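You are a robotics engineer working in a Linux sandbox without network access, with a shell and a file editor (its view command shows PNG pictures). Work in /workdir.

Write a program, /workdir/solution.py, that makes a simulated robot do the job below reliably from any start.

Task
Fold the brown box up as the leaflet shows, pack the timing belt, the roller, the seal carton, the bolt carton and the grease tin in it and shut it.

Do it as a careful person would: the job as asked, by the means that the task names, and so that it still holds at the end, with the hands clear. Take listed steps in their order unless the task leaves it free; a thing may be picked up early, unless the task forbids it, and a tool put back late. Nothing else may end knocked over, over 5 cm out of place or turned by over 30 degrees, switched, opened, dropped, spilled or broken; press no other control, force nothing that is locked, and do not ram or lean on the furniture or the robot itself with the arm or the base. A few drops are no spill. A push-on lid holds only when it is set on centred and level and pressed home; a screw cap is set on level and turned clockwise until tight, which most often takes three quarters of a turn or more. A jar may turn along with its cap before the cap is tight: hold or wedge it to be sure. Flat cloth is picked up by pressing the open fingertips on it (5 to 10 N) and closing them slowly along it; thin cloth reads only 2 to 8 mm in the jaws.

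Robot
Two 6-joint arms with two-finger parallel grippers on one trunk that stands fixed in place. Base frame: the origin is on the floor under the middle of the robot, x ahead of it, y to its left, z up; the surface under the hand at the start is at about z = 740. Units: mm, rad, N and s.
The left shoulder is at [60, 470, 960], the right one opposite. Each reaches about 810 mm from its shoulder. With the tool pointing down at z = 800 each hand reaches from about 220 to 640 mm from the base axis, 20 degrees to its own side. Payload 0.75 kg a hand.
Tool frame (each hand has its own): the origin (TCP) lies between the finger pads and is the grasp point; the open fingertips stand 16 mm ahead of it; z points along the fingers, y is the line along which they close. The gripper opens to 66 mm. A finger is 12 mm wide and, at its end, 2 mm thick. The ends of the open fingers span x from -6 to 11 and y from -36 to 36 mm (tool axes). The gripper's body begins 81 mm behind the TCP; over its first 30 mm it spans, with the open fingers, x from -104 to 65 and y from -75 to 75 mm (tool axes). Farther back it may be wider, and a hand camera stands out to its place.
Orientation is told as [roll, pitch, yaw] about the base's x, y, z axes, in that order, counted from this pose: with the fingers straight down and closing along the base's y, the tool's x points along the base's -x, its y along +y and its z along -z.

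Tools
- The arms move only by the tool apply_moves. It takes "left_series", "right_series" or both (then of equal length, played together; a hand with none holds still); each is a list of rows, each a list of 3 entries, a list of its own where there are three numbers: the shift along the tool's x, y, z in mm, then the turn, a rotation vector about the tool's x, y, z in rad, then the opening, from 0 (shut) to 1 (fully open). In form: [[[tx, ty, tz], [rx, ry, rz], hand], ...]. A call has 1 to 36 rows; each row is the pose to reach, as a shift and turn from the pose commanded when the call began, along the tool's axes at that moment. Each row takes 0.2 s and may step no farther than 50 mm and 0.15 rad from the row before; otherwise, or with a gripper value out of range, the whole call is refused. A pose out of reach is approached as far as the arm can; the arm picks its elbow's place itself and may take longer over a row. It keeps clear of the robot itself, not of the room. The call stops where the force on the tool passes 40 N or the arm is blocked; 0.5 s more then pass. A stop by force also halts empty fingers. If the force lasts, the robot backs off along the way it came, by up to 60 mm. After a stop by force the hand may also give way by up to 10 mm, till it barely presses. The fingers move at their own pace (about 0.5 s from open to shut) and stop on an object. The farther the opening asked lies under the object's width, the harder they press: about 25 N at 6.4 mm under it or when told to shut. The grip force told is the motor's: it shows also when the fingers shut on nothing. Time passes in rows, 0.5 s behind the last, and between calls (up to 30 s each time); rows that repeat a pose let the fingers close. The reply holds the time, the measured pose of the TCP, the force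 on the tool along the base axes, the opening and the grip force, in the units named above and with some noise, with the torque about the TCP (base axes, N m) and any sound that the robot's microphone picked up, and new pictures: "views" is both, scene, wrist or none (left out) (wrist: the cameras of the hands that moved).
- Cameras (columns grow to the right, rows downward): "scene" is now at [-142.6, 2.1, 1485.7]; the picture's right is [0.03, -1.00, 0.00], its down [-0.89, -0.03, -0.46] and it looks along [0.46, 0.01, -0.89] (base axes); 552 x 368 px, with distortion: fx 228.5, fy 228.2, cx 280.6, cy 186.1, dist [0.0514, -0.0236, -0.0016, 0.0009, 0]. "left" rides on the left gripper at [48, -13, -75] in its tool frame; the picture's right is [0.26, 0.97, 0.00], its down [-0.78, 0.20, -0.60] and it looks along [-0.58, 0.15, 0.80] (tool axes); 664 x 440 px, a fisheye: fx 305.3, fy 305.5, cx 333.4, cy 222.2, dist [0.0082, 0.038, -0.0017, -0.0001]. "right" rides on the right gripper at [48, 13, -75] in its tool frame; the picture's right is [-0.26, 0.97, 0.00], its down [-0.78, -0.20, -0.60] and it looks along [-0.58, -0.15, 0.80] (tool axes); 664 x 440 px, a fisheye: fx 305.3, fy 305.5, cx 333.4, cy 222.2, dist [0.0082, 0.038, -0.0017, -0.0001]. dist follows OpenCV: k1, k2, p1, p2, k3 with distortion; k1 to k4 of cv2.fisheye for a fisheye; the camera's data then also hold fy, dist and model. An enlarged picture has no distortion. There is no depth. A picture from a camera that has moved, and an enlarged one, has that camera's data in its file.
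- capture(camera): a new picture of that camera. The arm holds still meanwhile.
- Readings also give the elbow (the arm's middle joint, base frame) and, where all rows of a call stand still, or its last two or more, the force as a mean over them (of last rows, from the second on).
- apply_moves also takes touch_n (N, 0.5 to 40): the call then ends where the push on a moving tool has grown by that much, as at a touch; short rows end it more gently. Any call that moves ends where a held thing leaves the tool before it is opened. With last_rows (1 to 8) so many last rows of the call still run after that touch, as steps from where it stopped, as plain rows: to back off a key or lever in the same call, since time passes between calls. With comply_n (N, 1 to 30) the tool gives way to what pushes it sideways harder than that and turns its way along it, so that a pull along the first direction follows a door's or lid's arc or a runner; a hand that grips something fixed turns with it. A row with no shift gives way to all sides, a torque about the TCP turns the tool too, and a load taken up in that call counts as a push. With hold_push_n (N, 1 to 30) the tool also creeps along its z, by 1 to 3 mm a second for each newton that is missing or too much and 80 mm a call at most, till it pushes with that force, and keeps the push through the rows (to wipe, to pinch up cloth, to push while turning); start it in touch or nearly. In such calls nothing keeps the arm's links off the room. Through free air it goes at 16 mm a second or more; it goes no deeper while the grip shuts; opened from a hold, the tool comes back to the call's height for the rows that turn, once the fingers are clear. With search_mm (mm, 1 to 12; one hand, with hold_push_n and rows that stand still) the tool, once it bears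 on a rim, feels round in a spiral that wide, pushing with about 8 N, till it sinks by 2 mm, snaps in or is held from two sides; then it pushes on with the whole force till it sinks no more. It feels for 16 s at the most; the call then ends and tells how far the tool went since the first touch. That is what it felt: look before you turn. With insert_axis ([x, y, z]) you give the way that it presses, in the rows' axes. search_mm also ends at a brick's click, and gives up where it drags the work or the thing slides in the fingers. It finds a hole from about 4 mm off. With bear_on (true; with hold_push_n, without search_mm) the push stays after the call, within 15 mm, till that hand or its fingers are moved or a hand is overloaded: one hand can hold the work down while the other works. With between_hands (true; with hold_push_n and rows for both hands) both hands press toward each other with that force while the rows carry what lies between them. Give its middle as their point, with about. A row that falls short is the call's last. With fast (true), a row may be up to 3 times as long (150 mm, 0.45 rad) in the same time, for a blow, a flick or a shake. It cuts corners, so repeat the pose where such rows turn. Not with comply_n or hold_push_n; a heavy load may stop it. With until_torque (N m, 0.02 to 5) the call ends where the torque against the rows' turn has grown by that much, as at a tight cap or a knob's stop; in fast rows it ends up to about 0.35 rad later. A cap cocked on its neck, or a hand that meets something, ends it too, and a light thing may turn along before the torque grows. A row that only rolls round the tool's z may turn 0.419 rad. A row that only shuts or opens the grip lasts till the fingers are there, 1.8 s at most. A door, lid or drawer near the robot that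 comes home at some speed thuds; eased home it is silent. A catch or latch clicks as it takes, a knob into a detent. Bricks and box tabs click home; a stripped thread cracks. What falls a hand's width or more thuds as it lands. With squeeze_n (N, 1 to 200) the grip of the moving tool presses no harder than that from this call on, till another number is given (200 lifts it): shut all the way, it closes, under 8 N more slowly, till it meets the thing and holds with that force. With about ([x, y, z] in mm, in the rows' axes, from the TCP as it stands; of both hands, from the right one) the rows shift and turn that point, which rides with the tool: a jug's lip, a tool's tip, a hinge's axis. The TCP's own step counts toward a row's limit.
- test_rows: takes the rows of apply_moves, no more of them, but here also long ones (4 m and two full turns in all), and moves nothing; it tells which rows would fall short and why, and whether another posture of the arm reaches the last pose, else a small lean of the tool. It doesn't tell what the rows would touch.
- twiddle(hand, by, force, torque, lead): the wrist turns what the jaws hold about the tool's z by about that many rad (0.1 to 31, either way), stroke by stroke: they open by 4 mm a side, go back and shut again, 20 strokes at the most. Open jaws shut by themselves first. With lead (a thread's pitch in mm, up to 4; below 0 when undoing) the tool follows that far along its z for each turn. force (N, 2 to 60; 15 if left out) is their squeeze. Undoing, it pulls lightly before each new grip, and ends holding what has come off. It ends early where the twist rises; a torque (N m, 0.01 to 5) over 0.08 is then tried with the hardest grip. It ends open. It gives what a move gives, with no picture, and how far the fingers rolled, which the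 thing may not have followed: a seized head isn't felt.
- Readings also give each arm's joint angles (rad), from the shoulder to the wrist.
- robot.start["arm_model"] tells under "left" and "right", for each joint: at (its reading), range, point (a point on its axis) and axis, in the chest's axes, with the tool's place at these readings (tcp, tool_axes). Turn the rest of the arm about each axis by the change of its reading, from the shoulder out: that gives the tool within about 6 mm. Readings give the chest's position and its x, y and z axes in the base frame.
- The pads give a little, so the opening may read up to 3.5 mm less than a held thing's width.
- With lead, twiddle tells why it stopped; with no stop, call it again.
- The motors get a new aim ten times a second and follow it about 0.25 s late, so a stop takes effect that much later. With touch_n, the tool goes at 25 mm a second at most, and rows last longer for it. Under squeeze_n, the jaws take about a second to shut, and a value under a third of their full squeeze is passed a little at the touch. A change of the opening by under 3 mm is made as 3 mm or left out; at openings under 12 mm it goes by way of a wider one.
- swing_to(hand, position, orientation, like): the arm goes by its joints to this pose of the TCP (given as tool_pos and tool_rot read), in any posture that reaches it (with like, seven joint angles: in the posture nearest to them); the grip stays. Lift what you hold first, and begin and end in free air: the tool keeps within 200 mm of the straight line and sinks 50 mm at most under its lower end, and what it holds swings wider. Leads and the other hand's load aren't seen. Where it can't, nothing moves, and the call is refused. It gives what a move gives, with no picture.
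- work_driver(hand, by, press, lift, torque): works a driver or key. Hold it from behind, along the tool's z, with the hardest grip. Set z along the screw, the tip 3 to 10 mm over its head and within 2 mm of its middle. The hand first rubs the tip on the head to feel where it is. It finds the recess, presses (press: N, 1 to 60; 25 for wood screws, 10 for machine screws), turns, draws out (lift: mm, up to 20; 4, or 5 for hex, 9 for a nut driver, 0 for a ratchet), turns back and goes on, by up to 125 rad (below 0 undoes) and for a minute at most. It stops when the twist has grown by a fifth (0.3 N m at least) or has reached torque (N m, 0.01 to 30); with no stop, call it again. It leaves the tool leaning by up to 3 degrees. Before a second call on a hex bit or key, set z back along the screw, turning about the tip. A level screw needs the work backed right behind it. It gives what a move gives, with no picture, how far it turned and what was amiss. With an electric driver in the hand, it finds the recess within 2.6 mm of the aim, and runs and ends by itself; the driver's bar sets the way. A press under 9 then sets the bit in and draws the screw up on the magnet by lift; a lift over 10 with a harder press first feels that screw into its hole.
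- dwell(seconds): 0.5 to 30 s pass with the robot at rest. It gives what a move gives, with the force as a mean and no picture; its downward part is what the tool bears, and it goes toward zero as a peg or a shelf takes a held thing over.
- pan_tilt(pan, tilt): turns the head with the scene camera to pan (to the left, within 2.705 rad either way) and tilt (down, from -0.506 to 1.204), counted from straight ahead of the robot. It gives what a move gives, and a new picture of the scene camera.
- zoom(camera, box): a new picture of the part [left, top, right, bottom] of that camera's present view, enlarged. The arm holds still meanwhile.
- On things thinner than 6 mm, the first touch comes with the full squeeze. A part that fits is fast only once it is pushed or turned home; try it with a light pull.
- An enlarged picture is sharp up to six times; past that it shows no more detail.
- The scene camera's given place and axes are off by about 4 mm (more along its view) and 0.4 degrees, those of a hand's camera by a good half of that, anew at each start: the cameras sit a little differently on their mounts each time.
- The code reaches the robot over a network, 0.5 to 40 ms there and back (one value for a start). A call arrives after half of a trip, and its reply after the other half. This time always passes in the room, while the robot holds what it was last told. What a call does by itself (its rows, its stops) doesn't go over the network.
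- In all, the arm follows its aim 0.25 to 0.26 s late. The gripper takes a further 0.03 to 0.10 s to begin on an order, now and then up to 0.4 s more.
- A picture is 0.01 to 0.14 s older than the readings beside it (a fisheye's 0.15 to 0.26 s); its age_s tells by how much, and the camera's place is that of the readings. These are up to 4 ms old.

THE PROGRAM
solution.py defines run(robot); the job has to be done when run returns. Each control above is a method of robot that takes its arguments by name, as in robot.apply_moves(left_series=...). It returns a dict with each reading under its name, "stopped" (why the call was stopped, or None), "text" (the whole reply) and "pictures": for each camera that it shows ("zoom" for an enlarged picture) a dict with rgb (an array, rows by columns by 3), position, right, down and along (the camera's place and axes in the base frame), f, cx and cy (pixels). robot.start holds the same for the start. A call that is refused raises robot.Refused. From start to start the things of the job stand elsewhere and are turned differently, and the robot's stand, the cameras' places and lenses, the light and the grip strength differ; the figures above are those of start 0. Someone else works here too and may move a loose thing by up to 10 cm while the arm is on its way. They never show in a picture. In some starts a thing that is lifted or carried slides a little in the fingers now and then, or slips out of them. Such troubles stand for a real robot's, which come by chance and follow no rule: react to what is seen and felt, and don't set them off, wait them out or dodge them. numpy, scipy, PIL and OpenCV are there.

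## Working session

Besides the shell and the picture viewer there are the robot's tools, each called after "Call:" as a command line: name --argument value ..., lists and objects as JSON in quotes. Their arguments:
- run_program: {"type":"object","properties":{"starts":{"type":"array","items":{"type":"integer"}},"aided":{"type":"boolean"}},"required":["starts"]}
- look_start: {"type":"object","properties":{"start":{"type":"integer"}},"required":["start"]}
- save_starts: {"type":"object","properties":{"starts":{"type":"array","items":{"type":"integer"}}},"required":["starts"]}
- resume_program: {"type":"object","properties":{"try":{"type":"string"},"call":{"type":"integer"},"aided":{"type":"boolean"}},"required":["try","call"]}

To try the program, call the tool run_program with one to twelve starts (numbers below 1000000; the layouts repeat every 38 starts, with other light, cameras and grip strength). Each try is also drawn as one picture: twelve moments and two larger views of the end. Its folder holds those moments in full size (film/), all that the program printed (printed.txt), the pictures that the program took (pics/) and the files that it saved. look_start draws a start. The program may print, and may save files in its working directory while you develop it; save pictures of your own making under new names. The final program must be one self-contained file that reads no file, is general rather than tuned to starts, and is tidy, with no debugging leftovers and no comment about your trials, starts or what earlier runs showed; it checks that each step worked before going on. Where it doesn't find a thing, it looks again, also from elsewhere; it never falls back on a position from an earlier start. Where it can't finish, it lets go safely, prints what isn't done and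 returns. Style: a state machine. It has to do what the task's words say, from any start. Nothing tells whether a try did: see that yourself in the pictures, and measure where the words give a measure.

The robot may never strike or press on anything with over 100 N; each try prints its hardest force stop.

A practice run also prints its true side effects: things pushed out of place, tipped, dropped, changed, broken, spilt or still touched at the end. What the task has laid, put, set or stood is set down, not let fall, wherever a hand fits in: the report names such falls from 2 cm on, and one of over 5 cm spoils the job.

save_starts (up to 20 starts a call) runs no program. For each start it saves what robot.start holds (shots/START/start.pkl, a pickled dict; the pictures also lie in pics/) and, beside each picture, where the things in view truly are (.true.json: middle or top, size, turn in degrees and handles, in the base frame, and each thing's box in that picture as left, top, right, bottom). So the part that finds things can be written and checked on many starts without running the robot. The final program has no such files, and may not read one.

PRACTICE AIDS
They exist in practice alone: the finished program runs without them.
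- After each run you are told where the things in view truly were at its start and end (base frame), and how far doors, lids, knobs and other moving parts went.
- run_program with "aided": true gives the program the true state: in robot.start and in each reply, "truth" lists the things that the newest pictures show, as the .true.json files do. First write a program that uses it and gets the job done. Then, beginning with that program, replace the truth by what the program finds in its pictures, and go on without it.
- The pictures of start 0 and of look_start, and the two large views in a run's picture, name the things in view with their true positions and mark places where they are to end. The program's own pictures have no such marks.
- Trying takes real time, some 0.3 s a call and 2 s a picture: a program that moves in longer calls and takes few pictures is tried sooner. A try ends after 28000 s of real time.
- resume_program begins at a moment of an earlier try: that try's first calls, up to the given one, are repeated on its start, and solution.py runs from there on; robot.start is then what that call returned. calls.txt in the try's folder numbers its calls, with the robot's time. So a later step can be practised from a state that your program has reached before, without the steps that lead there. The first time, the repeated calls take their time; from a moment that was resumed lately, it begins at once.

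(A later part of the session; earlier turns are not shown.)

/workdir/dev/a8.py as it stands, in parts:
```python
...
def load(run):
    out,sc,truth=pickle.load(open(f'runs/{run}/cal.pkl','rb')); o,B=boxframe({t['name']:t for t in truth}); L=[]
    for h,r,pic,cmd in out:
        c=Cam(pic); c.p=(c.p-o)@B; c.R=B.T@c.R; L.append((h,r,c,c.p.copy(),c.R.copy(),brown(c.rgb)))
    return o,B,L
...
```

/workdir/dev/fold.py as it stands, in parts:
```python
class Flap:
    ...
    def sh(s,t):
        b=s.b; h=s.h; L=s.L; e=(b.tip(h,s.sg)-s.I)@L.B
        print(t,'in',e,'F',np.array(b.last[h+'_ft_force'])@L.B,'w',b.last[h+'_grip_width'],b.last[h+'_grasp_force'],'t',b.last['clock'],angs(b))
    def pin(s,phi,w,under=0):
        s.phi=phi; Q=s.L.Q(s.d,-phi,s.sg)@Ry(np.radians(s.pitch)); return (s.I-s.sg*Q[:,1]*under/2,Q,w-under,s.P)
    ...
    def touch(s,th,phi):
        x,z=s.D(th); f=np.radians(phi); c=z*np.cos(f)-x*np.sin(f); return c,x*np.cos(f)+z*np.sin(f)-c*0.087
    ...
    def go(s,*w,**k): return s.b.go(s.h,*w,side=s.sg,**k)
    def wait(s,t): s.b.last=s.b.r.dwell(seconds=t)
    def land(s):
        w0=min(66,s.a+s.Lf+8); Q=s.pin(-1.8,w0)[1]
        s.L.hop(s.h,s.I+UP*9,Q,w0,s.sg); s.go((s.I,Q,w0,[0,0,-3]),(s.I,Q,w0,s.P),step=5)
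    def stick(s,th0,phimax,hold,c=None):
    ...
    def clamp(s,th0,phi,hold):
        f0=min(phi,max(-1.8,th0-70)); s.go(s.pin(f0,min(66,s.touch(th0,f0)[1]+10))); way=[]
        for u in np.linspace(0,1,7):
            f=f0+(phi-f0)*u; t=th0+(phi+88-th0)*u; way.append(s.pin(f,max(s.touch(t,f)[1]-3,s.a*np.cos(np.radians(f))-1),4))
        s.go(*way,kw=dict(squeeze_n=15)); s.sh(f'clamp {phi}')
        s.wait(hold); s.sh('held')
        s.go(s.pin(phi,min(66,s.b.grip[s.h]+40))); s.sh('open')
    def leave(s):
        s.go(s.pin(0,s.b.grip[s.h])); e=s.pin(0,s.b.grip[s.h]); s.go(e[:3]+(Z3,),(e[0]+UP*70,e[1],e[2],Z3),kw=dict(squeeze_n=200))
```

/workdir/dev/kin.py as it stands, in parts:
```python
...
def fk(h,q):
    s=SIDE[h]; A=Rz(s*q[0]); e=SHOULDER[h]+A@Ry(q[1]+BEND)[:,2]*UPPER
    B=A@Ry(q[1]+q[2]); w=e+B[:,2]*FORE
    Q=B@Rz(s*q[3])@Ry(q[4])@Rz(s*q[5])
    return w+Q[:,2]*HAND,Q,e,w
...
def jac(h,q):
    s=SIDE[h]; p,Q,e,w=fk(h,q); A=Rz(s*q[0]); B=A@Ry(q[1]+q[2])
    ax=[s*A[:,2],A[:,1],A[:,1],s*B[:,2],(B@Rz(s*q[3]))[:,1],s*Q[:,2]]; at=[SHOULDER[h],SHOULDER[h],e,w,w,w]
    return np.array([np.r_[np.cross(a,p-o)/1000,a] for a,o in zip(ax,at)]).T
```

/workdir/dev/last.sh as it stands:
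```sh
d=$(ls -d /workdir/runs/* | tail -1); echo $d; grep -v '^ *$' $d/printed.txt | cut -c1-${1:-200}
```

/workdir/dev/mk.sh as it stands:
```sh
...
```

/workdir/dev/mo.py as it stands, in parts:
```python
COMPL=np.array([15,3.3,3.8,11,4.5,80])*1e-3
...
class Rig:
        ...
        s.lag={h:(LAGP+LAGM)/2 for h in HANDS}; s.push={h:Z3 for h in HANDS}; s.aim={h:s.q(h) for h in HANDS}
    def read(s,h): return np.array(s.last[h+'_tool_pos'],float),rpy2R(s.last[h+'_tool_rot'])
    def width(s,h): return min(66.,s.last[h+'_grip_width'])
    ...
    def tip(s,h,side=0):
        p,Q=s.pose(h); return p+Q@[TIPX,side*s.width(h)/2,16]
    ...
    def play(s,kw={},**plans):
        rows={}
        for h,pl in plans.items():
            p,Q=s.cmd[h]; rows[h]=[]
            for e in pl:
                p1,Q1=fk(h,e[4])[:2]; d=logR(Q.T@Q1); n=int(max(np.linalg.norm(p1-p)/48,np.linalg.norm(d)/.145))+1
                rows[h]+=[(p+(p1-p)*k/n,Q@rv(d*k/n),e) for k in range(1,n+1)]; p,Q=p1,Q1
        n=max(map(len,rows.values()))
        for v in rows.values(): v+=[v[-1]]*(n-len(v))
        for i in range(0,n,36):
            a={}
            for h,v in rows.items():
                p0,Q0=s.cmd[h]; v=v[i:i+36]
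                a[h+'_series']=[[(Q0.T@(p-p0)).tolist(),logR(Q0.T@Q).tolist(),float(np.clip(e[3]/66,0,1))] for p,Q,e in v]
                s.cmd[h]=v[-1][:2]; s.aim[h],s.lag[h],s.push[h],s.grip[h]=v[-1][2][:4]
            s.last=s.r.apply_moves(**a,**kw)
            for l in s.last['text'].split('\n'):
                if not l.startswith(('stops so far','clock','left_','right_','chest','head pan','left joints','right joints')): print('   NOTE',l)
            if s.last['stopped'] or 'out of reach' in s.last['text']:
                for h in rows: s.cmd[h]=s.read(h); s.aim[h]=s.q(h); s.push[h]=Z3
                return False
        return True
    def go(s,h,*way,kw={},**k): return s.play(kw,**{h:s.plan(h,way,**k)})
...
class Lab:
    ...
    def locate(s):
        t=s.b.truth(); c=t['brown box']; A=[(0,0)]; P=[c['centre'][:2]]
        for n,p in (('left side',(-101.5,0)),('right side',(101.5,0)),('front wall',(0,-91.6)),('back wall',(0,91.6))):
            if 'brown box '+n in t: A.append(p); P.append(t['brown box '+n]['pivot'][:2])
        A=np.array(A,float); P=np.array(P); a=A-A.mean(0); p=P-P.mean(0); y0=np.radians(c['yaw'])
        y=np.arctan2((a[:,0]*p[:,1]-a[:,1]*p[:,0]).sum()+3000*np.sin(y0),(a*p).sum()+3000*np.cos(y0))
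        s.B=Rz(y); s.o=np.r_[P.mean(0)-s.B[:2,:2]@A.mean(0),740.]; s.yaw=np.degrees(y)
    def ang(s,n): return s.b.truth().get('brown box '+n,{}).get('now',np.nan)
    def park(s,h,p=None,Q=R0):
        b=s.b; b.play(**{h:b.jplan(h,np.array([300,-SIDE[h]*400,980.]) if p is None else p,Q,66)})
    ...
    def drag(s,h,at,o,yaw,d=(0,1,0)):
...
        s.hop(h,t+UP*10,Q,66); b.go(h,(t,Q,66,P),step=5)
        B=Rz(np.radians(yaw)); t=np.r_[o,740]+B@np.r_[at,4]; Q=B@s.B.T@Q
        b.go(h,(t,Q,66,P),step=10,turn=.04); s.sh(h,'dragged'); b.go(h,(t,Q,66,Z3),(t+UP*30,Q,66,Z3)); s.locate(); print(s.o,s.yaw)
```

```bash
cd /workdir; python3 - <<'EOF'
s=open('dev/mo.py').read()
s=s.replace("""    def read(s,h):""","""        s.hist={}; s.restore()
    def key(s): return (round(s.last['clock'],1),)+tuple(np.round(np.r_[s.last['left_tool_pos'],s.last['right_tool_pos']]))
    def keep(s):
        s.hist[s.key()]=copy.deepcopy((s.cmd,s.grip,s.lag,s.push,s.aim)); pickle.dump(s.hist,open('st.pkl','wb'))
    def restore(s):
        if s.last['clock']<.5: return
        best=None
        for f in sorted(glob.glob('/workdir/runs/*/st.pkl'))[-25:]:
            for k,v in pickle.load(open(f,'rb')).items():
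                if isinstance(k,tuple):
                    e=np.abs(np.subtract(k,s.key())).sum()
                    if best is None or e<=best[0]: best=(e,v,f)
        print('restored',best[0],best[2]); s.cmd,s.grip,s.lag,s.push,s.aim=best[1]
    def wait(s,t): s.last=s.r.dwell(seconds=t); s.keep()
    def settle(s,h,t,side=0,tol=1.,n=4,mask=(1,1,1),**k):
        for i in range(n):
            e=(t-s.tip(h,side))*mask
            if np.linalg.norm(e)<tol: break
            q=s.aim[h]; J=jac(h,q)[:3]; C=(J*COMPL)@J.T*1000; f=s.push[h]+np.linalg.solve(C+.5*np.eye(3),e)
            s.go(h,(t,fk(h,q)[1],s.grip[h],f,1),side=side,**k)
    def read(s,h):""")
s=s.replace("                return False\n        return True","                s.keep(); return False\n            s.keep()\n        return True")
s="import copy,glob\n"+s
open('dev/mo.py','w').write(s)
s=open('dev/fold.py').read()
s=s.replace("def wait(s,t): s.b.last=s.b.r.dwell(seconds=t)","def wait(s,t): s.b.wait(t)")
s+='''    def over(s,th0,top,hold,a=38,r=28):
        s.I=s.I+s.L.B@s.d*(a-s.a); s.a=a; Q=s.pin(-1,66)[1]
        s.go((s.I+UP*6,Q,66,Z3)); s.go(s.pin(-1,66),step=5); way=[]
        def tipat(th):
            t=np.radians(th); x,z=a+r*np.cos(t)+1.5*np.sin(t),r*np.sin(t)-1.5*np.cos(t)-1.5; return np.degrees(np.arctan2(z,x)),np.hypot(x,z)
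        f1=tipat(122)[0]
        for t in np.linspace(th0,122,7)[:-1]:
            f=f1*(t-th0)/(122-th0); way.append(s.pin(f,min(66,s.touch(t,f)[1])))
        for t in np.linspace(122,top,4): f,w=tipat(t); way.append(s.pin(f,w-2,3))
        s.go(*way[:7],kw=dict(squeeze_n=200)); s.sh('122')
        s.go(*way[7:]); s.sh(f'over {top} phi {f:.0f}')
        s.wait(hold); s.sh('held')
        s.go(s.pin(25,55),s.pin(10,62)); s.sh('open')
'''
open('dev/fold.py','w').write(s)
EOF
cat > dev/e19.py <<'EOF'
def side(L,h,s):
    L.locate(); f=Flap(L,h,'left side' if s<0 else 'right side',(s*101.5,-30),(-s,0,0),48.2,sg=-s); f.land()
    f.stick(0,40,2,-1)
    f.stick(L.ang(f.name),45,2)
    f.clamp(L.ang(f.name),20,1)
    f.leave(); f.over(L.ang(f.name),146,3); f.leave(); f.sh('left')
def run(robot):
    L=Lab(robot); b=L.b; W=L.W; h='right'
    L.park('right')
    L.drag('left',(-50,90),(375,-105),4)
    L.park('left')
    side(L,h,-1); side(L,h,1)
    print(' '*2000)
EOF
sh dev/mk.sh e19
```

```text
(no output)
```

Call:
run_program --starts '[3]' --aided true

```text
start 3: the program ran to its end; ended at 120 s after 62 calls; force stops 3, the hardest at 40 N; side effects: none; picture: runs/028_start3/film.png
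truly, at the start (base frame, mm): brown box middle [471.0, -46.0, 741.0], turned -5.0 degrees; timing belt middle [647.0, -276.0, 753.0], turned -160.0 degrees; brown box inside top [471.0, -44.0, 743.0], turned -5.0 degrees; roller middle [495.0, -353.0, 753.0], turned -121.0 degrees; seal carton middle [696.0, 361.0, 751.0], turned 65.0 degrees; bolt carton middle [570.0, 406.0, 752.0], turned -100.0 degrees; grease tin middle [358.0, 323.0, 752.0], turned 149.0 degrees; brown box left front ear middle [336.0, -152.0, 741.0], turned to -0.0 degrees (shut 90.0, open 0.0); brown box left side middle [346.0, -35.0, 741.0], turned to 0.0 degrees (shut 90.0, open 0.0); brown box left back ear middle [355.0, 80.0, 741.0], turned to 0.0 degrees (shut 90.0, open 0.0); brown box left lid wing middle [375.0, 193.0, 741.0], turned to 0.0 degrees (shut 90.0, open 0.0); brown box front wall middle [461.0, -161.0, 741.0], turned to -0.0 degrees (shut 90.0, open 0.0); brown box wall top middle [459.0, -188.0, 741.0], turned to -0.0 degrees (shut 90.0, open 0.0); brown box inner wall middle [456.0, -215.0, 741.0], turned to 0.0 degrees (shut 90.0, open 0.0); brown box back wall middle [480.0, 70.0, 741.0], turned to -0.0 degrees (shut 90.0, open 0.0); brown box lid middle [490.0, 180.0, 741.0], turned to 0.0 degrees (shut 90.0, open 0.0)
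truly, at the end (base frame, mm): brown box middle [375.0, -89.0, 741.0], turned -3.0 degrees; timing belt middle [647.0, -276.0, 753.0], turned -160.0 degrees; brown box inside top [375.0, -87.0, 743.0], turned -3.0 degrees; roller middle [495.0, -353.0, 753.0], turned -121.0 degrees; seal carton middle [696.0, 361.0, 751.0], turned 65.0 degrees; bolt carton middle [570.0, 406.0, 752.0], turned -100.0 degrees; grease tin middle [358.0, 323.0, 752.0], turned 149.0 degrees; brown box right side middle [497.0, -94.0, 754.0], turned to 30.5 degrees (shut 90.0, open 0.0); brown box right front ear middle [492.0, -212.0, 754.0], turned to 0.1 degrees (shut 90.0, open 0.0); brown box right back ear middle [502.0, 21.0, 754.0], turned to 0.3 degrees (shut 90.0, open 0.0); brown box front wall middle [370.0, -205.0, 742.0], turned to 0.7 degrees (shut 90.0, open 0.0); brown box wall top middle [369.0, -232.0, 742.0], turned to -0.1 degrees (shut 90.0, open 0.0); brown box inner wall middle [367.0, -259.0, 742.0], turned to -0.0 degrees (shut 90.0, open 0.0); brown box back wall middle [380.0, 27.0, 742.0], turned to 0.0 degrees (shut 90.0, open 0.0); brown box left side middle [250.0, -83.0, 747.0], turned to 13.9 degrees (shut 90.0, open 0.0); brown box right lid wing middle [501.0, 135.0, 742.0], turned to 0.2 degrees (shut 90.0, open 0.0)
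truly, parts that move: brown box left front ear turns from 90 (shut) to 0 (open) degrees: -0 at the start, -0 to 0.4 on the way, 0.1 at the end; brown box left side turns from 90 (shut) to 0 (open) degrees: 0 at the start, 0 to 44.4 on the way, 13.9 at the end; brown box left back ear turns from 90 (shut) to 0 (open) degrees: 0 at the start, 0 to 0.6 on the way, 0.5 at the end; brown box left lid wing turns from 90 (shut) to 0 (open) degrees: 0 at the start, 0 to 0.2 on the way, 0.2 at the end; brown box front wall turns from 90 (shut) to 0 (open) degrees: -0 at the start, -0 to 1.1 on the way, 0.7 at the end; brown box wall top turns from 90 (shut) to 0 (open) degrees: -0 at the start, -0.1 to -0 on the way, -0.1 at the end; brown box inner wall turns from 90 (shut) to 0 (open) degrees: 0 at the start, 0 to 0 on the way, -0 at the end; brown box back wall turns from 90 (shut) to 0 (open) degrees: -0 at the start, -0 to 0.3 on the way, 0 at the end
box [378, -89, 741] -2
held in [ 6.9 -9.8  2.5] F [ 0.9 -2.7 23. ] w 41.2 21.7 t 114.5 fw=1 ls=14 rs=55 box [377, -89, 741] -2
   NOTE stopped in row 7 (right hand): the force on the tool passed its limit at 40 N (the readings are from after the stop); the commanded pose is now the measured one
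open in [ 4.1 -6.1  0.3] F [0.1 1.4 5.3] w 57.0 0.1 t 116.2 fw=1 ls=14 rs=31 box [377, -89, 741] -2
left in [-1.6 -2.  67.3] F [ 1.1  1.1 -1.1] w 61.9 0.0 t 119.8 fw=1 ls=14 rs=30 box [375, -89, 741] -3
```

```bash
cd /workdir; sh dev/last.sh 250
```

```text
/workdir/runs/028_start3
dragged l + [-127.1   69.     4.4] - [-111.9    5.8    3.9] F [ 4.   8.9 21.3] w 65.0 0.0 lbe=1 box [415, -87, 741] -1
[ 394.4 -100.   740. ] -1.0381570330249579
shut in [ 0.4  0.1 -0.1] F [-1.6 -1.  21.3] w 55.9 6.8 t 27.9 lbe=1 box [394, -100, 741] -1
to 45 phi 36 in [-0.5  1.7  1.7] F [-2.9 -1.6 25.7] w 51.7 7.2 t 30.2 lbe=1 ls=44 box [394, -100, 741] -1
held in [-4.1  1.2  1.9] F [-0.6  0.3  4.4] w 47.6 0.0 t 31.1 fw=1 lbe=1 ls=17 box [396, -100, 741] -1
open in [-2.8  1.6  2. ] F [ 3.8  4.1 -2.3] w 65.8 0.1 t 31.8 lbe=1 ls=17 box [399, -98, 741] 0
shut in [-7.1 -2.8  4. ] F [-2.  -2.9  1. ] w 45.7 0.1 t 35.1 lbe=1 ls=17 box [399, -98, 742] 0
to 72 phi 44 in [-3.1  0.9  3.9] F [-3.3 -2.5  0.4] w 39.7 0.0 t 37.9 lbe=1 ls=17 box [399, -98, 742] 0
held in [-2.7  1.5  4.1] F [-2.9 -3.2  0.7] w 39.7 0.0 t 40.4 lbe=1 ls=17 box [399, -98, 742] 0
open in [0.1 2.  2.7] F [ 4.   2.4 -1.9] w 65.6 0.0 t 41.6 ls=17 box [400, -97, 741] 0
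clamp 20 in [2.3 5.5 7.4] F [-7.4 -6.3 16.9] w 32.3 11.6 t 45.9 ls=32 box [416, -90, 741] 0
held in [2.6 5.8 7.4] F [-8.6 -6.1 16.4] w 32.3 13.9 t 47.4 ls=32 box [417, -90, 741] 0
open in [-2.5  1.3  3. ] F [ 2.7  2.5 -1.2] w 44.3 0.2 t 48.1 ls=13 box [410, -94, 741] -1
122 in [-3.7  1.6  2.6] F [-3.3 -2.9  2. ] w 28.3 0.1 t 57.4 ls=13 box [403, -95, 741] 2
over 146 phi 45 in [-4.7  1.9  2.8] F [-0.2 -0.4  2.8] w 16.8 0.0 t 58.5 ls=13 box [403, -95, 741] 2
held in [-4.7  1.9  2.6] F [-1.4 -1.5  2. ] w 16.7 0.0 t 62.0 ls=13 box [403, -95, 741] 2
open in [-6.  -0.4  1.9] F [ 2.9  2.7 -1.9] w 63.1 0.0 t 64.4 ls=13 box [409, -92, 741] 2
left in [ 1.8  8.7 90.7] F [-0.6  0.2 -2. ] w 63.1 0.1 t 67.5 ls=14 box [410, -92, 742] 2
   NOTE right hand out of reach, approached as far as the arm can: row 19 (row 19: the arm is stretched; short by 11.0 mm and 0.0 rad)
shut in [-1.2 -1.   0.4] F [10.8  6.4 18.3] w 61.8 8.8 t 77.8 ls=14 rs=1 box [410, -92, 741] 2
to 45 phi 36 in [-1.1 -2.5  0.5] F [ 1.   0.8 21.3] w 43.3 0.0 t 80.3 ls=14 rs=17 box [410, -92, 741] 2
held in [-1.2 -2.5  0.5] F [ 0.2  1.4 20.9] w 43.1 0.0 t 82.8 ls=14 rs=17 box [410, -92, 741] 2
open in [-3.2 -2.9  0.5] F [-4.7 -2.8 22.2] w 63.6 0.0 t 83.5 ls=14 rs=17 box [409, -92, 741] 2
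shut in [-2.7 -1.3  0.2] F [ 9.8  5.5 18.7] w 58.4 8.4 t 86.9 ls=14 rs=18 box [409, -92, 741] 2
   NOTE right hand out of reach, approached as far as the arm can: row 11 (row 11: joint 6 at its end (1 is at the shoulder); short by 6.0 mm and 0.105 rad)
to 72 phi 44 in [ 2.3 -4.3  1. ] F [ 7.5  2.2 17.5] w 44.8 7.4 t 89.8 fw=1 ls=14 rs=61 box [404, -92, 741] 1
held in [ 3.2 -4.7  1.2] F [ 5.6  2.2 19.8] w 42.4 9.8 t 92.3 fw=1 ls=14 rs=58 box [401, -92, 741] 1
   NOTE right hand out of reach, approached as far as the arm can: row 1 (row 1: joint 6 at its end (1 is at the shoulder); short by 3.0 mm and 0.017 rad)
open in [ 2.4 -4.7  0.7] F [ 0.3 -2.5 21.7] w 42.0 0.1 t 93.6 fw=1 ls=14 rs=31 box [400, -92, 742] 1
   NOTE stopped in row 7 (right hand): the force on the tool passed its limit at 40 N (the readings are from after the stop); the commanded pose is now the measured one
clamp 20 in [-5.2 -7.4  1.5] F [ 9.8  5.9 17.5] w 38.2 12.2 t 98.3 fw=1 ls=14 rs=51 box [393, -93, 741] 0
held in [-5.5 -7.6  1.5] F [ 9.6  4.9 17.8] w 38.2 12.7 t 99.8 fw=1 ls=14 rs=51 box [393, -93, 741] 0
open in [-5.6 -5.6  0.1] F [-13.8  -8.2  29.9] w 44.8 1.4 t 101.1 fw=1 ls=14 rs=39 box [394, -93, 742] 0
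   NOTE right hand out of reach, approached as far as the arm can: row 12 (row 12: joint 6 at its end (1 is at the shoulder); short by 6.0 mm and 0.07 rad)
122 in [ 6.5 -9.6  2.2] F [ 3.1  0.6 15.7] w 41.8 11.2 t 110.2 fw=1 ls=14 rs=55 box [378, -89, 741] -2
   NOTE right hand out of reach, approached as far as the arm can: row 1 (row 1: joint 6 at its end (1 is at the shoulder); short by 10.0 mm and 0.017 rad)
over 146 phi 45 in [ 6.8 -9.9  2.5] F [ 2.  -2.4 21.4] w 41.2 21.8 t 111.0 fw=1 ls=14 rs=55 box [378, -89, 741] -2
held in [ 6.9 -9.8  2.5] F [ 0.9 -2.7 23. ] w 41.2 21.7 t 114.5 fw=1 ls=14 rs=55 box [377, -89, 741] -2
   NOTE stopped in row 7 (right hand): the force on the tool passed its limit at 40 N (the readings are from after the stop); the commanded pose is now the measured one
open in [ 4.1 -6.1  0.3] F [0.1 1.4 5.3] w 57.0 0.1 t 116.2 fw=1 ls=14 rs=31 box [377, -89, 741] -2
left in [-1.6 -2.  67.3] F [ 1.1  1.1 -1.1] w 61.9 0.0 t 119.8 fw=1 ls=14 rs=30 box [375, -89, 741] -3
```

```bash
cd /workdir; ls; ls dev; cat dev/mk.sh dev/last.sh; cat dev/base.py; cat dev/kin.py
```

```text
dev
pics
runs
shots
solution.py
start0
a10.py
a11.py
a12.py
a13.py
a14.py
a15.py
a5.py
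a6.py
a7.py
a8.py
a9.py
base.py
cal_obs.pkl
cam.py
e1.py
e10.py
e11.py
e12.py
e13.py
e14.py
e15.py
e16.py
e17.py
e18.py
e19.py
e2.py
e3.py
e4.py
e5.py
e6.py
e7.py
e8.py
e9.py
fold.py
h.py
kin.py
last.sh
lib0.py
mk.sh
mo.py
mont.py
poses.npy
cd /workdir; (sed '/^class Bot/,$d' dev/base.py; cat dev/kin.py dev/mo.py dev/fold.py dev/$1.py) > solution.py
d=$(ls -d /workdir/runs/* | tail -1); echo $d; grep -v '^ *$' $d/printed.txt | cut -c1-${1:-200}
import numpy as np, pickle, time
from scipy.spatial.transform import Rotation as Rot
np.set_printoptions(precision=1, suppress=True, linewidth=200)
R0 = np.diag([-1.0, 1.0, -1.0])
def rpy2R(r): return Rot.from_euler('xyz', r).as_matrix() @ R0
def R2rpy(R): return Rot.from_matrix(R @ R0).as_euler('xyz')
def rv(v): return Rot.from_rotvec(v).as_matrix()
def logR(R): return Rot.from_matrix(R).as_rotvec()
def unit(v): v=np.asarray(v,float); return v/np.linalg.norm(v)
def frame(z, y):
    z=unit(z); y=np.asarray(y,float); y=unit(y-z*(y@z)); return np.column_stack([np.cross(y,z),y,z])
class Bot:
    def __init__(s, robot):
        s.r=robot; s.last=robot.start; s.cmd={}; s.log=[]; s.grip={}
        for h in ('left','right'):
            s.cmd[h]=s.pose(h); s.grip[h]=min(1.0,s.last[h+'_grip_width']/66.0)
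    def pose(s,h): return np.array(s.last[h+'_tool_pos'],float), rpy2R(s.last[h+'_tool_rot'])
    def rows(s,h,way,step,turn):
        p0,Q0=s.cmd[h]; p,Q,g=p0,Q0,s.grip[h]; out=[]
        for w in way:
            p1=np.asarray(w[0],float); Q1=w[1]; g1=w[2] if len(w)>2 and w[2] is not None else g
            d=logR(Q.T@Q1); n=max(1,int(np.ceil(max(np.linalg.norm(p1-p)/step,np.linalg.norm(d)/turn)+1e-6)))
            for k in range(1,n+1):
                out.append((p+(p1-p)*k/n,Q@rv(d*k/n),g1))
            p,Q,g=p1,Q1,g1
        return out
    def move(s,left=None,right=None,step=30,turn=0.12,**kw):
        seq={h:s.rows(h,w,step,turn) for h,w in (('left',left),('right',right)) if w is not None}
        n=max(len(v) for v in seq.values())
        for v in seq.values(): v+= [v[-1]]*(n-len(v))
        views=kw.pop('views',None)
        for i in range(0,n,36):
            a={}
            for h,v in seq.items():
                p0,Q0=s.cmd[h]
                a[h+'_series']=[[(Q0.T@(p-p0)).tolist(),logR(Q0.T@Q).tolist(),float(g)] for p,Q,g in v[i:i+36]]
                e=v[i:i+36][-1]; s.cmd[h]=(e[0],e[1]); s.grip[h]=e[2]
            if views and i+36>=n: a['views']=views
            s.last=s.r.apply_moves(**a,**kw)
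            s.notes(); s.log.append((dict(s.cmd),{k:v for k,v in s.last.items() if k not in('pictures','text')}))
            if s.last['stopped'] or 'out of reach' in s.last['text']:
                pass
                for h in seq: s.cmd[h]=s.pose(h)
                break
        return s.last
    def notes(s):
        for l in s.last['text'].split('\n'):
            if not l.startswith(('stops so far','clock','left_','right_','chest','head pan','left joints','right joints')): print('   NOTE',l)
    def show(s,h,tag=''):
        p,Q=s.pose(h); c,C=s.cmd[h]
        print(tag,h[0],'t',s.last['clock'],'p',p,'p-cmd',p-c,'rot-cmd',np.degrees(logR(Q@C.T)),'F',np.array(s.last[h+'_ft_force']),'w',s.last[h+'_grip_width'])
    def truth(s,r=None):
        return {t['name']:t for t in (r or s.last).get('truth',[])}
SIDE={'left':-1.0,'right':1.0}
SHOULDER={'left':np.array([60.,470.,960.]),'right':np.array([60.,-470.,960.])}
UPPER=np.hypot(59.55,300); BEND=np.arctan2(59.55,300); FORE=300.; HAND=200.
QLO=np.array([-3.054,-1.815,0.035,-3.054,-1.833,-3.054]); QHI=np.array([3.054,1.222,3.107,3.054,2.199,3.054])
def Rx(a): c,s=np.cos(a),np.sin(a); return np.array([[1,0,0],[0,c,-s],[0,s,c]])
def Ry(a): c,s=np.cos(a),np.sin(a); return np.array([[c,0,s],[0,1,0],[-s,0,c]])
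def Rz(a): c,s=np.cos(a),np.sin(a); return np.array([[c,-s,0],[s,c,0],[0,0,1]])
def fk(h,q):
    s=SIDE[h]; A=Rz(s*q[0]); e=SHOULDER[h]+A@Ry(q[1]+BEND)[:,2]*UPPER
    B=A@Ry(q[1]+q[2]); w=e+B[:,2]*FORE
    Q=B@Rz(s*q[3])@Ry(q[4])@Rz(s*q[5])
    return w+Q[:,2]*HAND,Q,e,w
def ik(h,p,Q,flip=False):
    s=SIDE[h]; w=np.asarray(p)-Q[:,2]*HAND-SHOULDER[h]
    q0=s*np.arctan2(w[1],w[0]); r=np.hypot(w[0],w[1]); d=np.linalg.norm(w)
    c=(d*d-UPPER**2-FORE**2)/(2*UPPER*FORE)
    if abs(c)>=1: return None
    e=np.arccos(c); q1=np.arctan2(r,w[2])-np.arctan2(FORE*np.sin(e),UPPER+FORE*c)-BEND; q2=e+BEND
    M=(Rz(s*q0)@Ry(q1+q2)).T@Q
    q4=np.arccos(np.clip(M[2,2],-1,1)); a=np.arctan2(M[1,2],M[0,2]); g=np.arctan2(M[2,1],-M[2,0])
    if flip: q4=-q4; a-=np.pi*np.sign(a); g-=np.pi*np.sign(g)
    return np.array([q0,q1,q2,s*a,q4,s*g])
def q7(q): return [float(v) for v in (q[0],q[1],0,q[2],q[3],q[4],q[5])]
def q6(q): return np.array([q[0],q[1],q[3],q[4],q[5],q[6]])
def best_ik(h,p,Q,near=None):
    c=[q for q in (ik(h,p,Q),ik(h,p,Q,True)) if q is not None and np.all(q>QLO+0.02) and np.all(q<QHI-0.02)]
    if not c: return None
    if near is None: return c[0]
    return min(c,key=lambda q:np.abs(q-near).sum())
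def jway(b,h,p,Q,g=None):
    q0=q6(b.last[h+'_joint angles']); q1=best_ik(h,p,Q,q0)
    assert q1 is not None,('no ik',h,p)
    n=max(2,int(np.ceil(max(np.abs(q1-q0).sum()/0.2,np.linalg.norm(p-b.cmd[h][0])/35))))
    return [fk(h,q0+(q1-q0)*k/n)[:2]+(g,) for k in range(1,n+1)]
def jac(h,q):
    s=SIDE[h]; p,Q,e,w=fk(h,q); A=Rz(s*q[0]); B=A@Ry(q[1]+q[2])
    ax=[s*A[:,2],A[:,1],A[:,1],s*B[:,2],(B@Rz(s*q[3]))[:,1],s*Q[:,2]]; at=[SHOULDER[h],SHOULDER[h],e,w,w,w]
    return np.array([np.r_[np.cross(a,p-o)/1000,a] for a,o in zip(ax,at)]).T
```

```bash
cd /workdir; cat dev/mo.py; cat dev/fold.py; cat dev/e19.py
```

```text
import copy,glob
COMPL=np.array([15,3.3,3.8,11,4.5,80])*1e-3
LAGP=np.array([2,6,6,2,1,3])*1e-3; LAGM=np.array([-2,-19,-6,-2,-6,-2])*1e-3
HANDS=('left','right'); Z3=np.zeros(3); UP=np.array([0,0,1.]); TIPX=3.4
OFF3={'right':np.radians([-0.35,-0.27,0.36,1.39,-1.01,4.17]),'left':np.radians([0.14,-0.05,0.06,-0.75,0.16,0.4])}
class Rig:
    def __init__(s,robot,off=None):
        s.r=robot; s.last=robot.start; s.off=off or {h:np.zeros(6) for h in HANDS}
        s.cmd={h:s.read(h) for h in HANDS}; s.grip={h:s.width(h) for h in HANDS}
        s.lag={h:(LAGP+LAGM)/2 for h in HANDS}; s.push={h:Z3 for h in HANDS}; s.aim={h:s.q(h) for h in HANDS}
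        s.hist={}; s.restore()
    def key(s): return (round(s.last['clock'],1),)+tuple(np.round(np.r_[s.last['left_tool_pos'],s.last['right_tool_pos']]))
    def keep(s):
        s.hist[s.key()]=copy.deepcopy((s.cmd,s.grip,s.lag,s.push,s.aim)); pickle.dump(s.hist,open('st.pkl','wb'))
    def restore(s):
        if s.last['clock']<.5: return
        best=None
        for f in sorted(glob.glob('/workdir/runs/*/st.pkl'))[-25:]:
            for k,v in pickle.load(open(f,'rb')).items():
                if isinstance(k,tuple):
                    e=np.abs(np.subtract(k,s.key())).sum()
                    if best is None or e<=best[0]: best=(e,v,f)
        print('restored',best[0],best[2]); s.cmd,s.grip,s.lag,s.push,s.aim=best[1]
    def wait(s,t): s.last=s.r.dwell(seconds=t); s.keep()
    def settle(s,h,t,side=0,tol=1.,n=4,mask=(1,1,1),**k):
        for i in range(n):
            e=(t-s.tip(h,side))*mask
            if np.linalg.norm(e)<tol: break
            q=s.aim[h]; J=jac(h,q)[:3]; C=(J*COMPL)@J.T*1000; f=s.push[h]+np.linalg.solve(C+.5*np.eye(3),e)
            s.go(h,(t,fk(h,q)[1],s.grip[h],f,1),side=side,**k)
    def read(s,h): return np.array(s.last[h+'_tool_pos'],float),rpy2R(s.last[h+'_tool_rot'])
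    def width(s,h): return min(66.,s.last[h+'_grip_width'])
    def q(s,h):
        q=q6(s.last[h+'_joint angles']); p,Q=s.read(h); p0,Q0=fk(h,q)[:2]; J=jac(h,q)
        return q+np.linalg.solve(J.T@J+1e-4*np.eye(6),J.T@np.r_[(p-p0)/1000,logR(Q@Q0.T)])+s.off[h]
    def pose(s,h): return fk(h,s.q(h))[:2]
    def tip(s,h,side=0):
        p,Q=s.pose(h); return p+Q@[TIPX,side*s.width(h)/2,16]
    def plan(s,h,way,side=0,step=25,turn=0.1):
        """way: (tip point, Q, opening mm, push force[, rows]); the tip is that of finger `side`"""
        q=s.aim[h]; p,Q=fk(h,q)[:2]; w=s.grip[h]; lag=s.lag[h]; f=s.push[h]; out=[]
        at=lambda w:np.array([TIPX,side*w/2,16]); t=p+Q@at(w)
        for e in way:
            t1,Q1,w1,f1=e[:4]; f1=np.asarray(f1,float); d=logR(Q.T@Q1)
            n=e[4] if len(e)>4 else max(1,int(np.ceil(max(np.linalg.norm(t1-t)/step,np.linalg.norm(d)/turn,np.linalg.norm(f1-f)/6))))
            for k in range(1,n+1):
                u=k/n; Qk=Q@rv(d*u); wk=w+(w1-w)*u; fu=f+(f1-f)*u
                qn=best_ik(h,t+(t1-t)*u-Qk@at(wk),Qk,q); assert qn is not None,(h,t,t1)
                lag=np.clip(lag+(qn-q)*4,LAGM,LAGP); q=qn
                tau=jac(h,q).T@np.r_[fu,np.cross(Qk@at(wk)/1000,fu)]
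                out.append((q,lag,fu,wk,q-s.off[h]+lag+COMPL*tau))
            t,Q,f,w=t1,Q1,f1,w1
        return out
    def jplan(s,h,t,Q,w,side=0):
        q0=s.aim[h]; p=t-Q@[TIPX,side*w/2,16]; q1=best_ik(h,p,Q,q0); assert q1 is not None,(h,t)
        n=max(2,int(np.ceil(max(np.abs(q1-q0).sum()/0.2,np.linalg.norm(p-fk(h,q0)[0])/35))))
        lag=np.clip(s.lag[h]+(q1-q0)*4,LAGM,LAGP)
        return [(q,lag,Z3,w,q-s.off[h]+lag) for q in np.linspace(q0,q1,n+1)[1:]]
    def play(s,kw={},**plans):
        rows={}
        for h,pl in plans.items():
            p,Q=s.cmd[h]; rows[h]=[]
            for e in pl:
                p1,Q1=fk(h,e[4])[:2]; d=logR(Q.T@Q1); n=int(max(np.linalg.norm(p1-p)/48,np.linalg.norm(d)/.145))+1
                rows[h]+=[(p+(p1-p)*k/n,Q@rv(d*k/n),e) for k in range(1,n+1)]; p,Q=p1,Q1
        n=max(map(len,rows.values()))
        for v in rows.values(): v+=[v[-1]]*(n-len(v))
        for i in range(0,n,36):
            a={}
            for h,v in rows.items():
                p0,Q0=s.cmd[h]; v=v[i:i+36]
                a[h+'_series']=[[(Q0.T@(p-p0)).tolist(),logR(Q0.T@Q).tolist(),float(np.clip(e[3]/66,0,1))] for p,Q,e in v]
                s.cmd[h]=v[-1][:2]; s.aim[h],s.lag[h],s.push[h],s.grip[h]=v[-1][2][:4]
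            s.last=s.r.apply_moves(**a,**kw)
            for l in s.last['text'].split('\n'):
                if not l.startswith(('stops so far','clock','left_','right_','chest','head pan','left joints','right joints')): print('   NOTE',l)
            if s.last['stopped'] or 'out of reach' in s.last['text']:
                for h in rows: s.cmd[h]=s.read(h); s.aim[h]=s.q(h); s.push[h]=Z3
                s.keep(); return False
            s.keep()
        return True
    def go(s,h,*way,kw={},**k): return s.play(kw,**{h:s.plan(h,way,**k)})
    def truth(s): return {t['name']:t for t in s.last.get('truth',[])}
def angs(b):
    t=b.truth(); s=' '.join(f"{''.join(w[0] for w in n.split()[2:]) if n!='brown box lid flap' else 'flap'}={v['now']:.0f}" for n,v in sorted(t.items()) if n.startswith('brown') and abs(v.get('now',0))>0.5)
    if 'brown box' in t: s+=f" box {[int(v) for v in t['brown box']['centre']]} {t['brown box']['yaw']:.0f}"+(f" tilt {t['brown box']['tilt']}" if t['brown box']['tilt'] else '')
    return s
class Lab:
    def __init__(s,robot,o=(470.75,-45.57),yaw=-4.75,off=OFF3):
        s.b=Rig(robot,off); s.o=np.r_[o,740.]; s.B=Rz(np.radians(yaw))
    def W(s,*p): return s.o+s.B@np.array(p,float)
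    def sh(s,h,tag=''):
        b=s.b; print(tag,h[0],'+',(b.tip(h,1)-s.o)@s.B,'-',(b.tip(h,-1)-s.o)@s.B,'F',np.array(b.last[h+'_ft_force'])@s.B,'w',b.last[h+'_grip_width'],b.last[h+'_grasp_force'],angs(b))
    def Q(s,d,tilt,sg=1):
        """fingers lean so that they point along d (box frame) by tilt degrees; closing axis +y along sg*d"""
        d=s.B@unit(d); t=np.radians(tilt); return frame(d*np.sin(t)-UP*np.cos(t),sg*(d*np.cos(t)+UP*np.sin(t)))
    def locate(s):
        t=s.b.truth(); c=t['brown box']; A=[(0,0)]; P=[c['centre'][:2]]
        for n,p in (('left side',(-101.5,0)),('right side',(101.5,0)),('front wall',(0,-91.6)),('back wall',(0,91.6))):
            if 'brown box '+n in t: A.append(p); P.append(t['brown box '+n]['pivot'][:2])
        A=np.array(A,float); P=np.array(P); a=A-A.mean(0); p=P-P.mean(0); y0=np.radians(c['yaw'])
        y=np.arctan2((a[:,0]*p[:,1]-a[:,1]*p[:,0]).sum()+3000*np.sin(y0),(a*p).sum()+3000*np.cos(y0))
        s.B=Rz(y); s.o=np.r_[P.mean(0)-s.B[:2,:2]@A.mean(0),740.]; s.yaw=np.degrees(y)
    def ang(s,n): return s.b.truth().get('brown box '+n,{}).get('now',np.nan)
    def park(s,h,p=None,Q=R0):
        b=s.b; b.play(**{h:b.jplan(h,np.array([300,-SIDE[h]*400,980.]) if p is None else p,Q,66)})
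    def hop(s,h,t,Q,w,side=0,z=110):
        b=s.b; t0=b.tip(h); Q0=fk(h,b.aim[h])[1]
        if t0[2]<740+z-10: b.go(h,(np.r_[t0[:2],740+z],Q0,b.grip[h],Z3))
        b.play(**{h:b.jplan(h,np.r_[t[:2],max(t[2],740+z)],Q,w,side)}); b.go(h,(t,Q,w,Z3),side=side)
    def drag(s,h,at,o,yaw,d=(0,1,0)):
        b=s.b; s.locate(); Q=s.Q(d,0); P=np.array([0,0,-25.]); t=s.W(*at,4)
        s.hop(h,t+UP*10,Q,66); b.go(h,(t,Q,66,P),step=5)
        B=Rz(np.radians(yaw)); t=np.r_[o,740]+B@np.r_[at,4]; Q=B@s.B.T@Q
        b.go(h,(t,Q,66,P),step=10,turn=.04); s.sh(h,'dragged'); b.go(h,(t,Q,66,Z3),(t+UP*30,Q,66,Z3)); s.locate(); print(s.o,s.yaw)
class Flap:
    def __init__(s,L,h,name,hinge,d,Lf,a=10,sg=1,pitch=0):
        s.__dict__.update(locals()); s.b=L.b; s.d=np.array(d,float); s.I=L.W(*(np.r_[hinge,4]+a*s.d)); s.P=np.array([0,0,-25.]); s.phi=-1.8
    def sh(s,t):
        b=s.b; h=s.h; L=s.L; e=(b.tip(h,s.sg)-s.I)@L.B
        print(t,'in',e,'F',np.array(b.last[h+'_ft_force'])@L.B,'w',b.last[h+'_grip_width'],b.last[h+'_grasp_force'],'t',b.last['clock'],angs(b))
    def pin(s,phi,w,under=0):
        s.phi=phi; Q=s.L.Q(s.d,-phi,s.sg)@Ry(np.radians(s.pitch)); return (s.I-s.sg*Q[:,1]*under/2,Q,w-under,s.P)
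    def D(s,th):
        t=np.radians(th); return np.array([s.a+s.Lf*np.cos(t)+1.5*np.sin(t),s.Lf*np.sin(t)-1.5*np.cos(t)-1.5])
    def touch(s,th,phi):
        x,z=s.D(th); f=np.radians(phi); c=z*np.cos(f)-x*np.sin(f); return c,x*np.cos(f)+z*np.sin(f)-c*0.087
    def roll(s,th,c):
        x,z=s.D(th); return np.degrees(np.arctan2(z,x)-np.arcsin(min(1,c/np.hypot(x,z))))
    def go(s,*w,**k): return s.b.go(s.h,*w,side=s.sg,**k)
    def wait(s,t): s.b.wait(t)
    def land(s):
        w0=min(66,s.a+s.Lf+8); Q=s.pin(-1.8,w0)[1]
        s.L.hop(s.h,s.I+UP*9,Q,w0,s.sg); s.go((s.I,Q,w0,[0,0,-3]),(s.I,Q,w0,s.P),step=5)
    def stick(s,th0,phimax,hold,c=None):
        if c is None: c=s.touch(th0,-1.8)[0]
        w=s.touch(th0,-1.8)[1]
        s.go(s.pin(-1.8,min(66,w+8)))
        s.go(s.pin(-1.8,w),s.pin(-1.8,w-3,6),kw=dict(squeeze_n=10)); s.sh('shut')
        T=[t for t in np.arange(th0+5,150,5) if s.roll(t,c)<=phimax]
        s.go(*[s.pin(s.roll(t,c),s.touch(t,s.roll(t,c))[1]-3,6) for t in T]); s.sh(f'to {T[-1]:.0f} phi {s.phi:.0f}')
        s.wait(hold); s.sh('held')
        s.go(s.pin(s.phi,min(66,s.b.grip[s.h]+38))); s.sh('open')
    def clamp(s,th0,phi,hold):
        f0=min(phi,max(-1.8,th0-70)); s.go(s.pin(f0,min(66,s.touch(th0,f0)[1]+10))); way=[]
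        for u in np.linspace(0,1,7):
            f=f0+(phi-f0)*u; t=th0+(phi+88-th0)*u; way.append(s.pin(f,max(s.touch(t,f)[1]-3,s.a*np.cos(np.radians(f))-1),4))
        s.go(*way,kw=dict(squeeze_n=15)); s.sh(f'clamp {phi}')
        s.wait(hold); s.sh('held')
        s.go(s.pin(phi,min(66,s.b.grip[s.h]+40))); s.sh('open')
    def leave(s):
        s.go(s.pin(0,s.b.grip[s.h])); e=s.pin(0,s.b.grip[s.h]); s.go(e[:3]+(Z3,),(e[0]+UP*70,e[1],e[2],Z3),kw=dict(squeeze_n=200))
    def over(s,th0,top,hold,a=38,r=28):
        s.I=s.I+s.L.B@s.d*(a-s.a); s.a=a; Q=s.pin(-1,66)[1]
        s.go((s.I+UP*6,Q,66,Z3)); s.go(s.pin(-1,66),step=5); way=[]
        def tipat(th):
            t=np.radians(th); x,z=a+r*np.cos(t)+1.5*np.sin(t),r*np.sin(t)-1.5*np.cos(t)-1.5; return np.degrees(np.arctan2(z,x)),np.hypot(x,z)
        f1=tipat(122)[0]
        for t in np.linspace(th0,122,7)[:-1]:
            f=f1*(t-th0)/(122-th0); way.append(s.pin(f,min(66,s.touch(t,f)[1])))
        for t in np.linspace(122,top,4): f,w=tipat(t); way.append(s.pin(f,w-2,3))
        s.go(*way[:7],kw=dict(squeeze_n=200)); s.sh('122')
        s.go(*way[7:]); s.sh(f'over {top} phi {f:.0f}')
        s.wait(hold); s.sh('held')
        s.go(s.pin(25,55),s.pin(10,62)); s.sh('open')
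def side(L,h,s):
    L.locate(); f=Flap(L,h,'left side' if s<0 else 'right side',(s*101.5,-30),(-s,0,0),48.2,sg=-s); f.land()
    f.stick(0,40,2,-1)
    f.stick(L.ang(f.name),45,2)
    f.clamp(L.ang(f.name),20,1)
    f.leave(); f.over(L.ang(f.name),146,3); f.leave(); f.sh('left')
def run(robot):
    L=Lab(robot); b=L.b; W=L.W; h='right'
    L.park('right')
    L.drag('left',(-50,90),(375,-105),4)
    L.park('left')
    side(L,h,-1); side(L,h,1)
    print(' '*2000)
```

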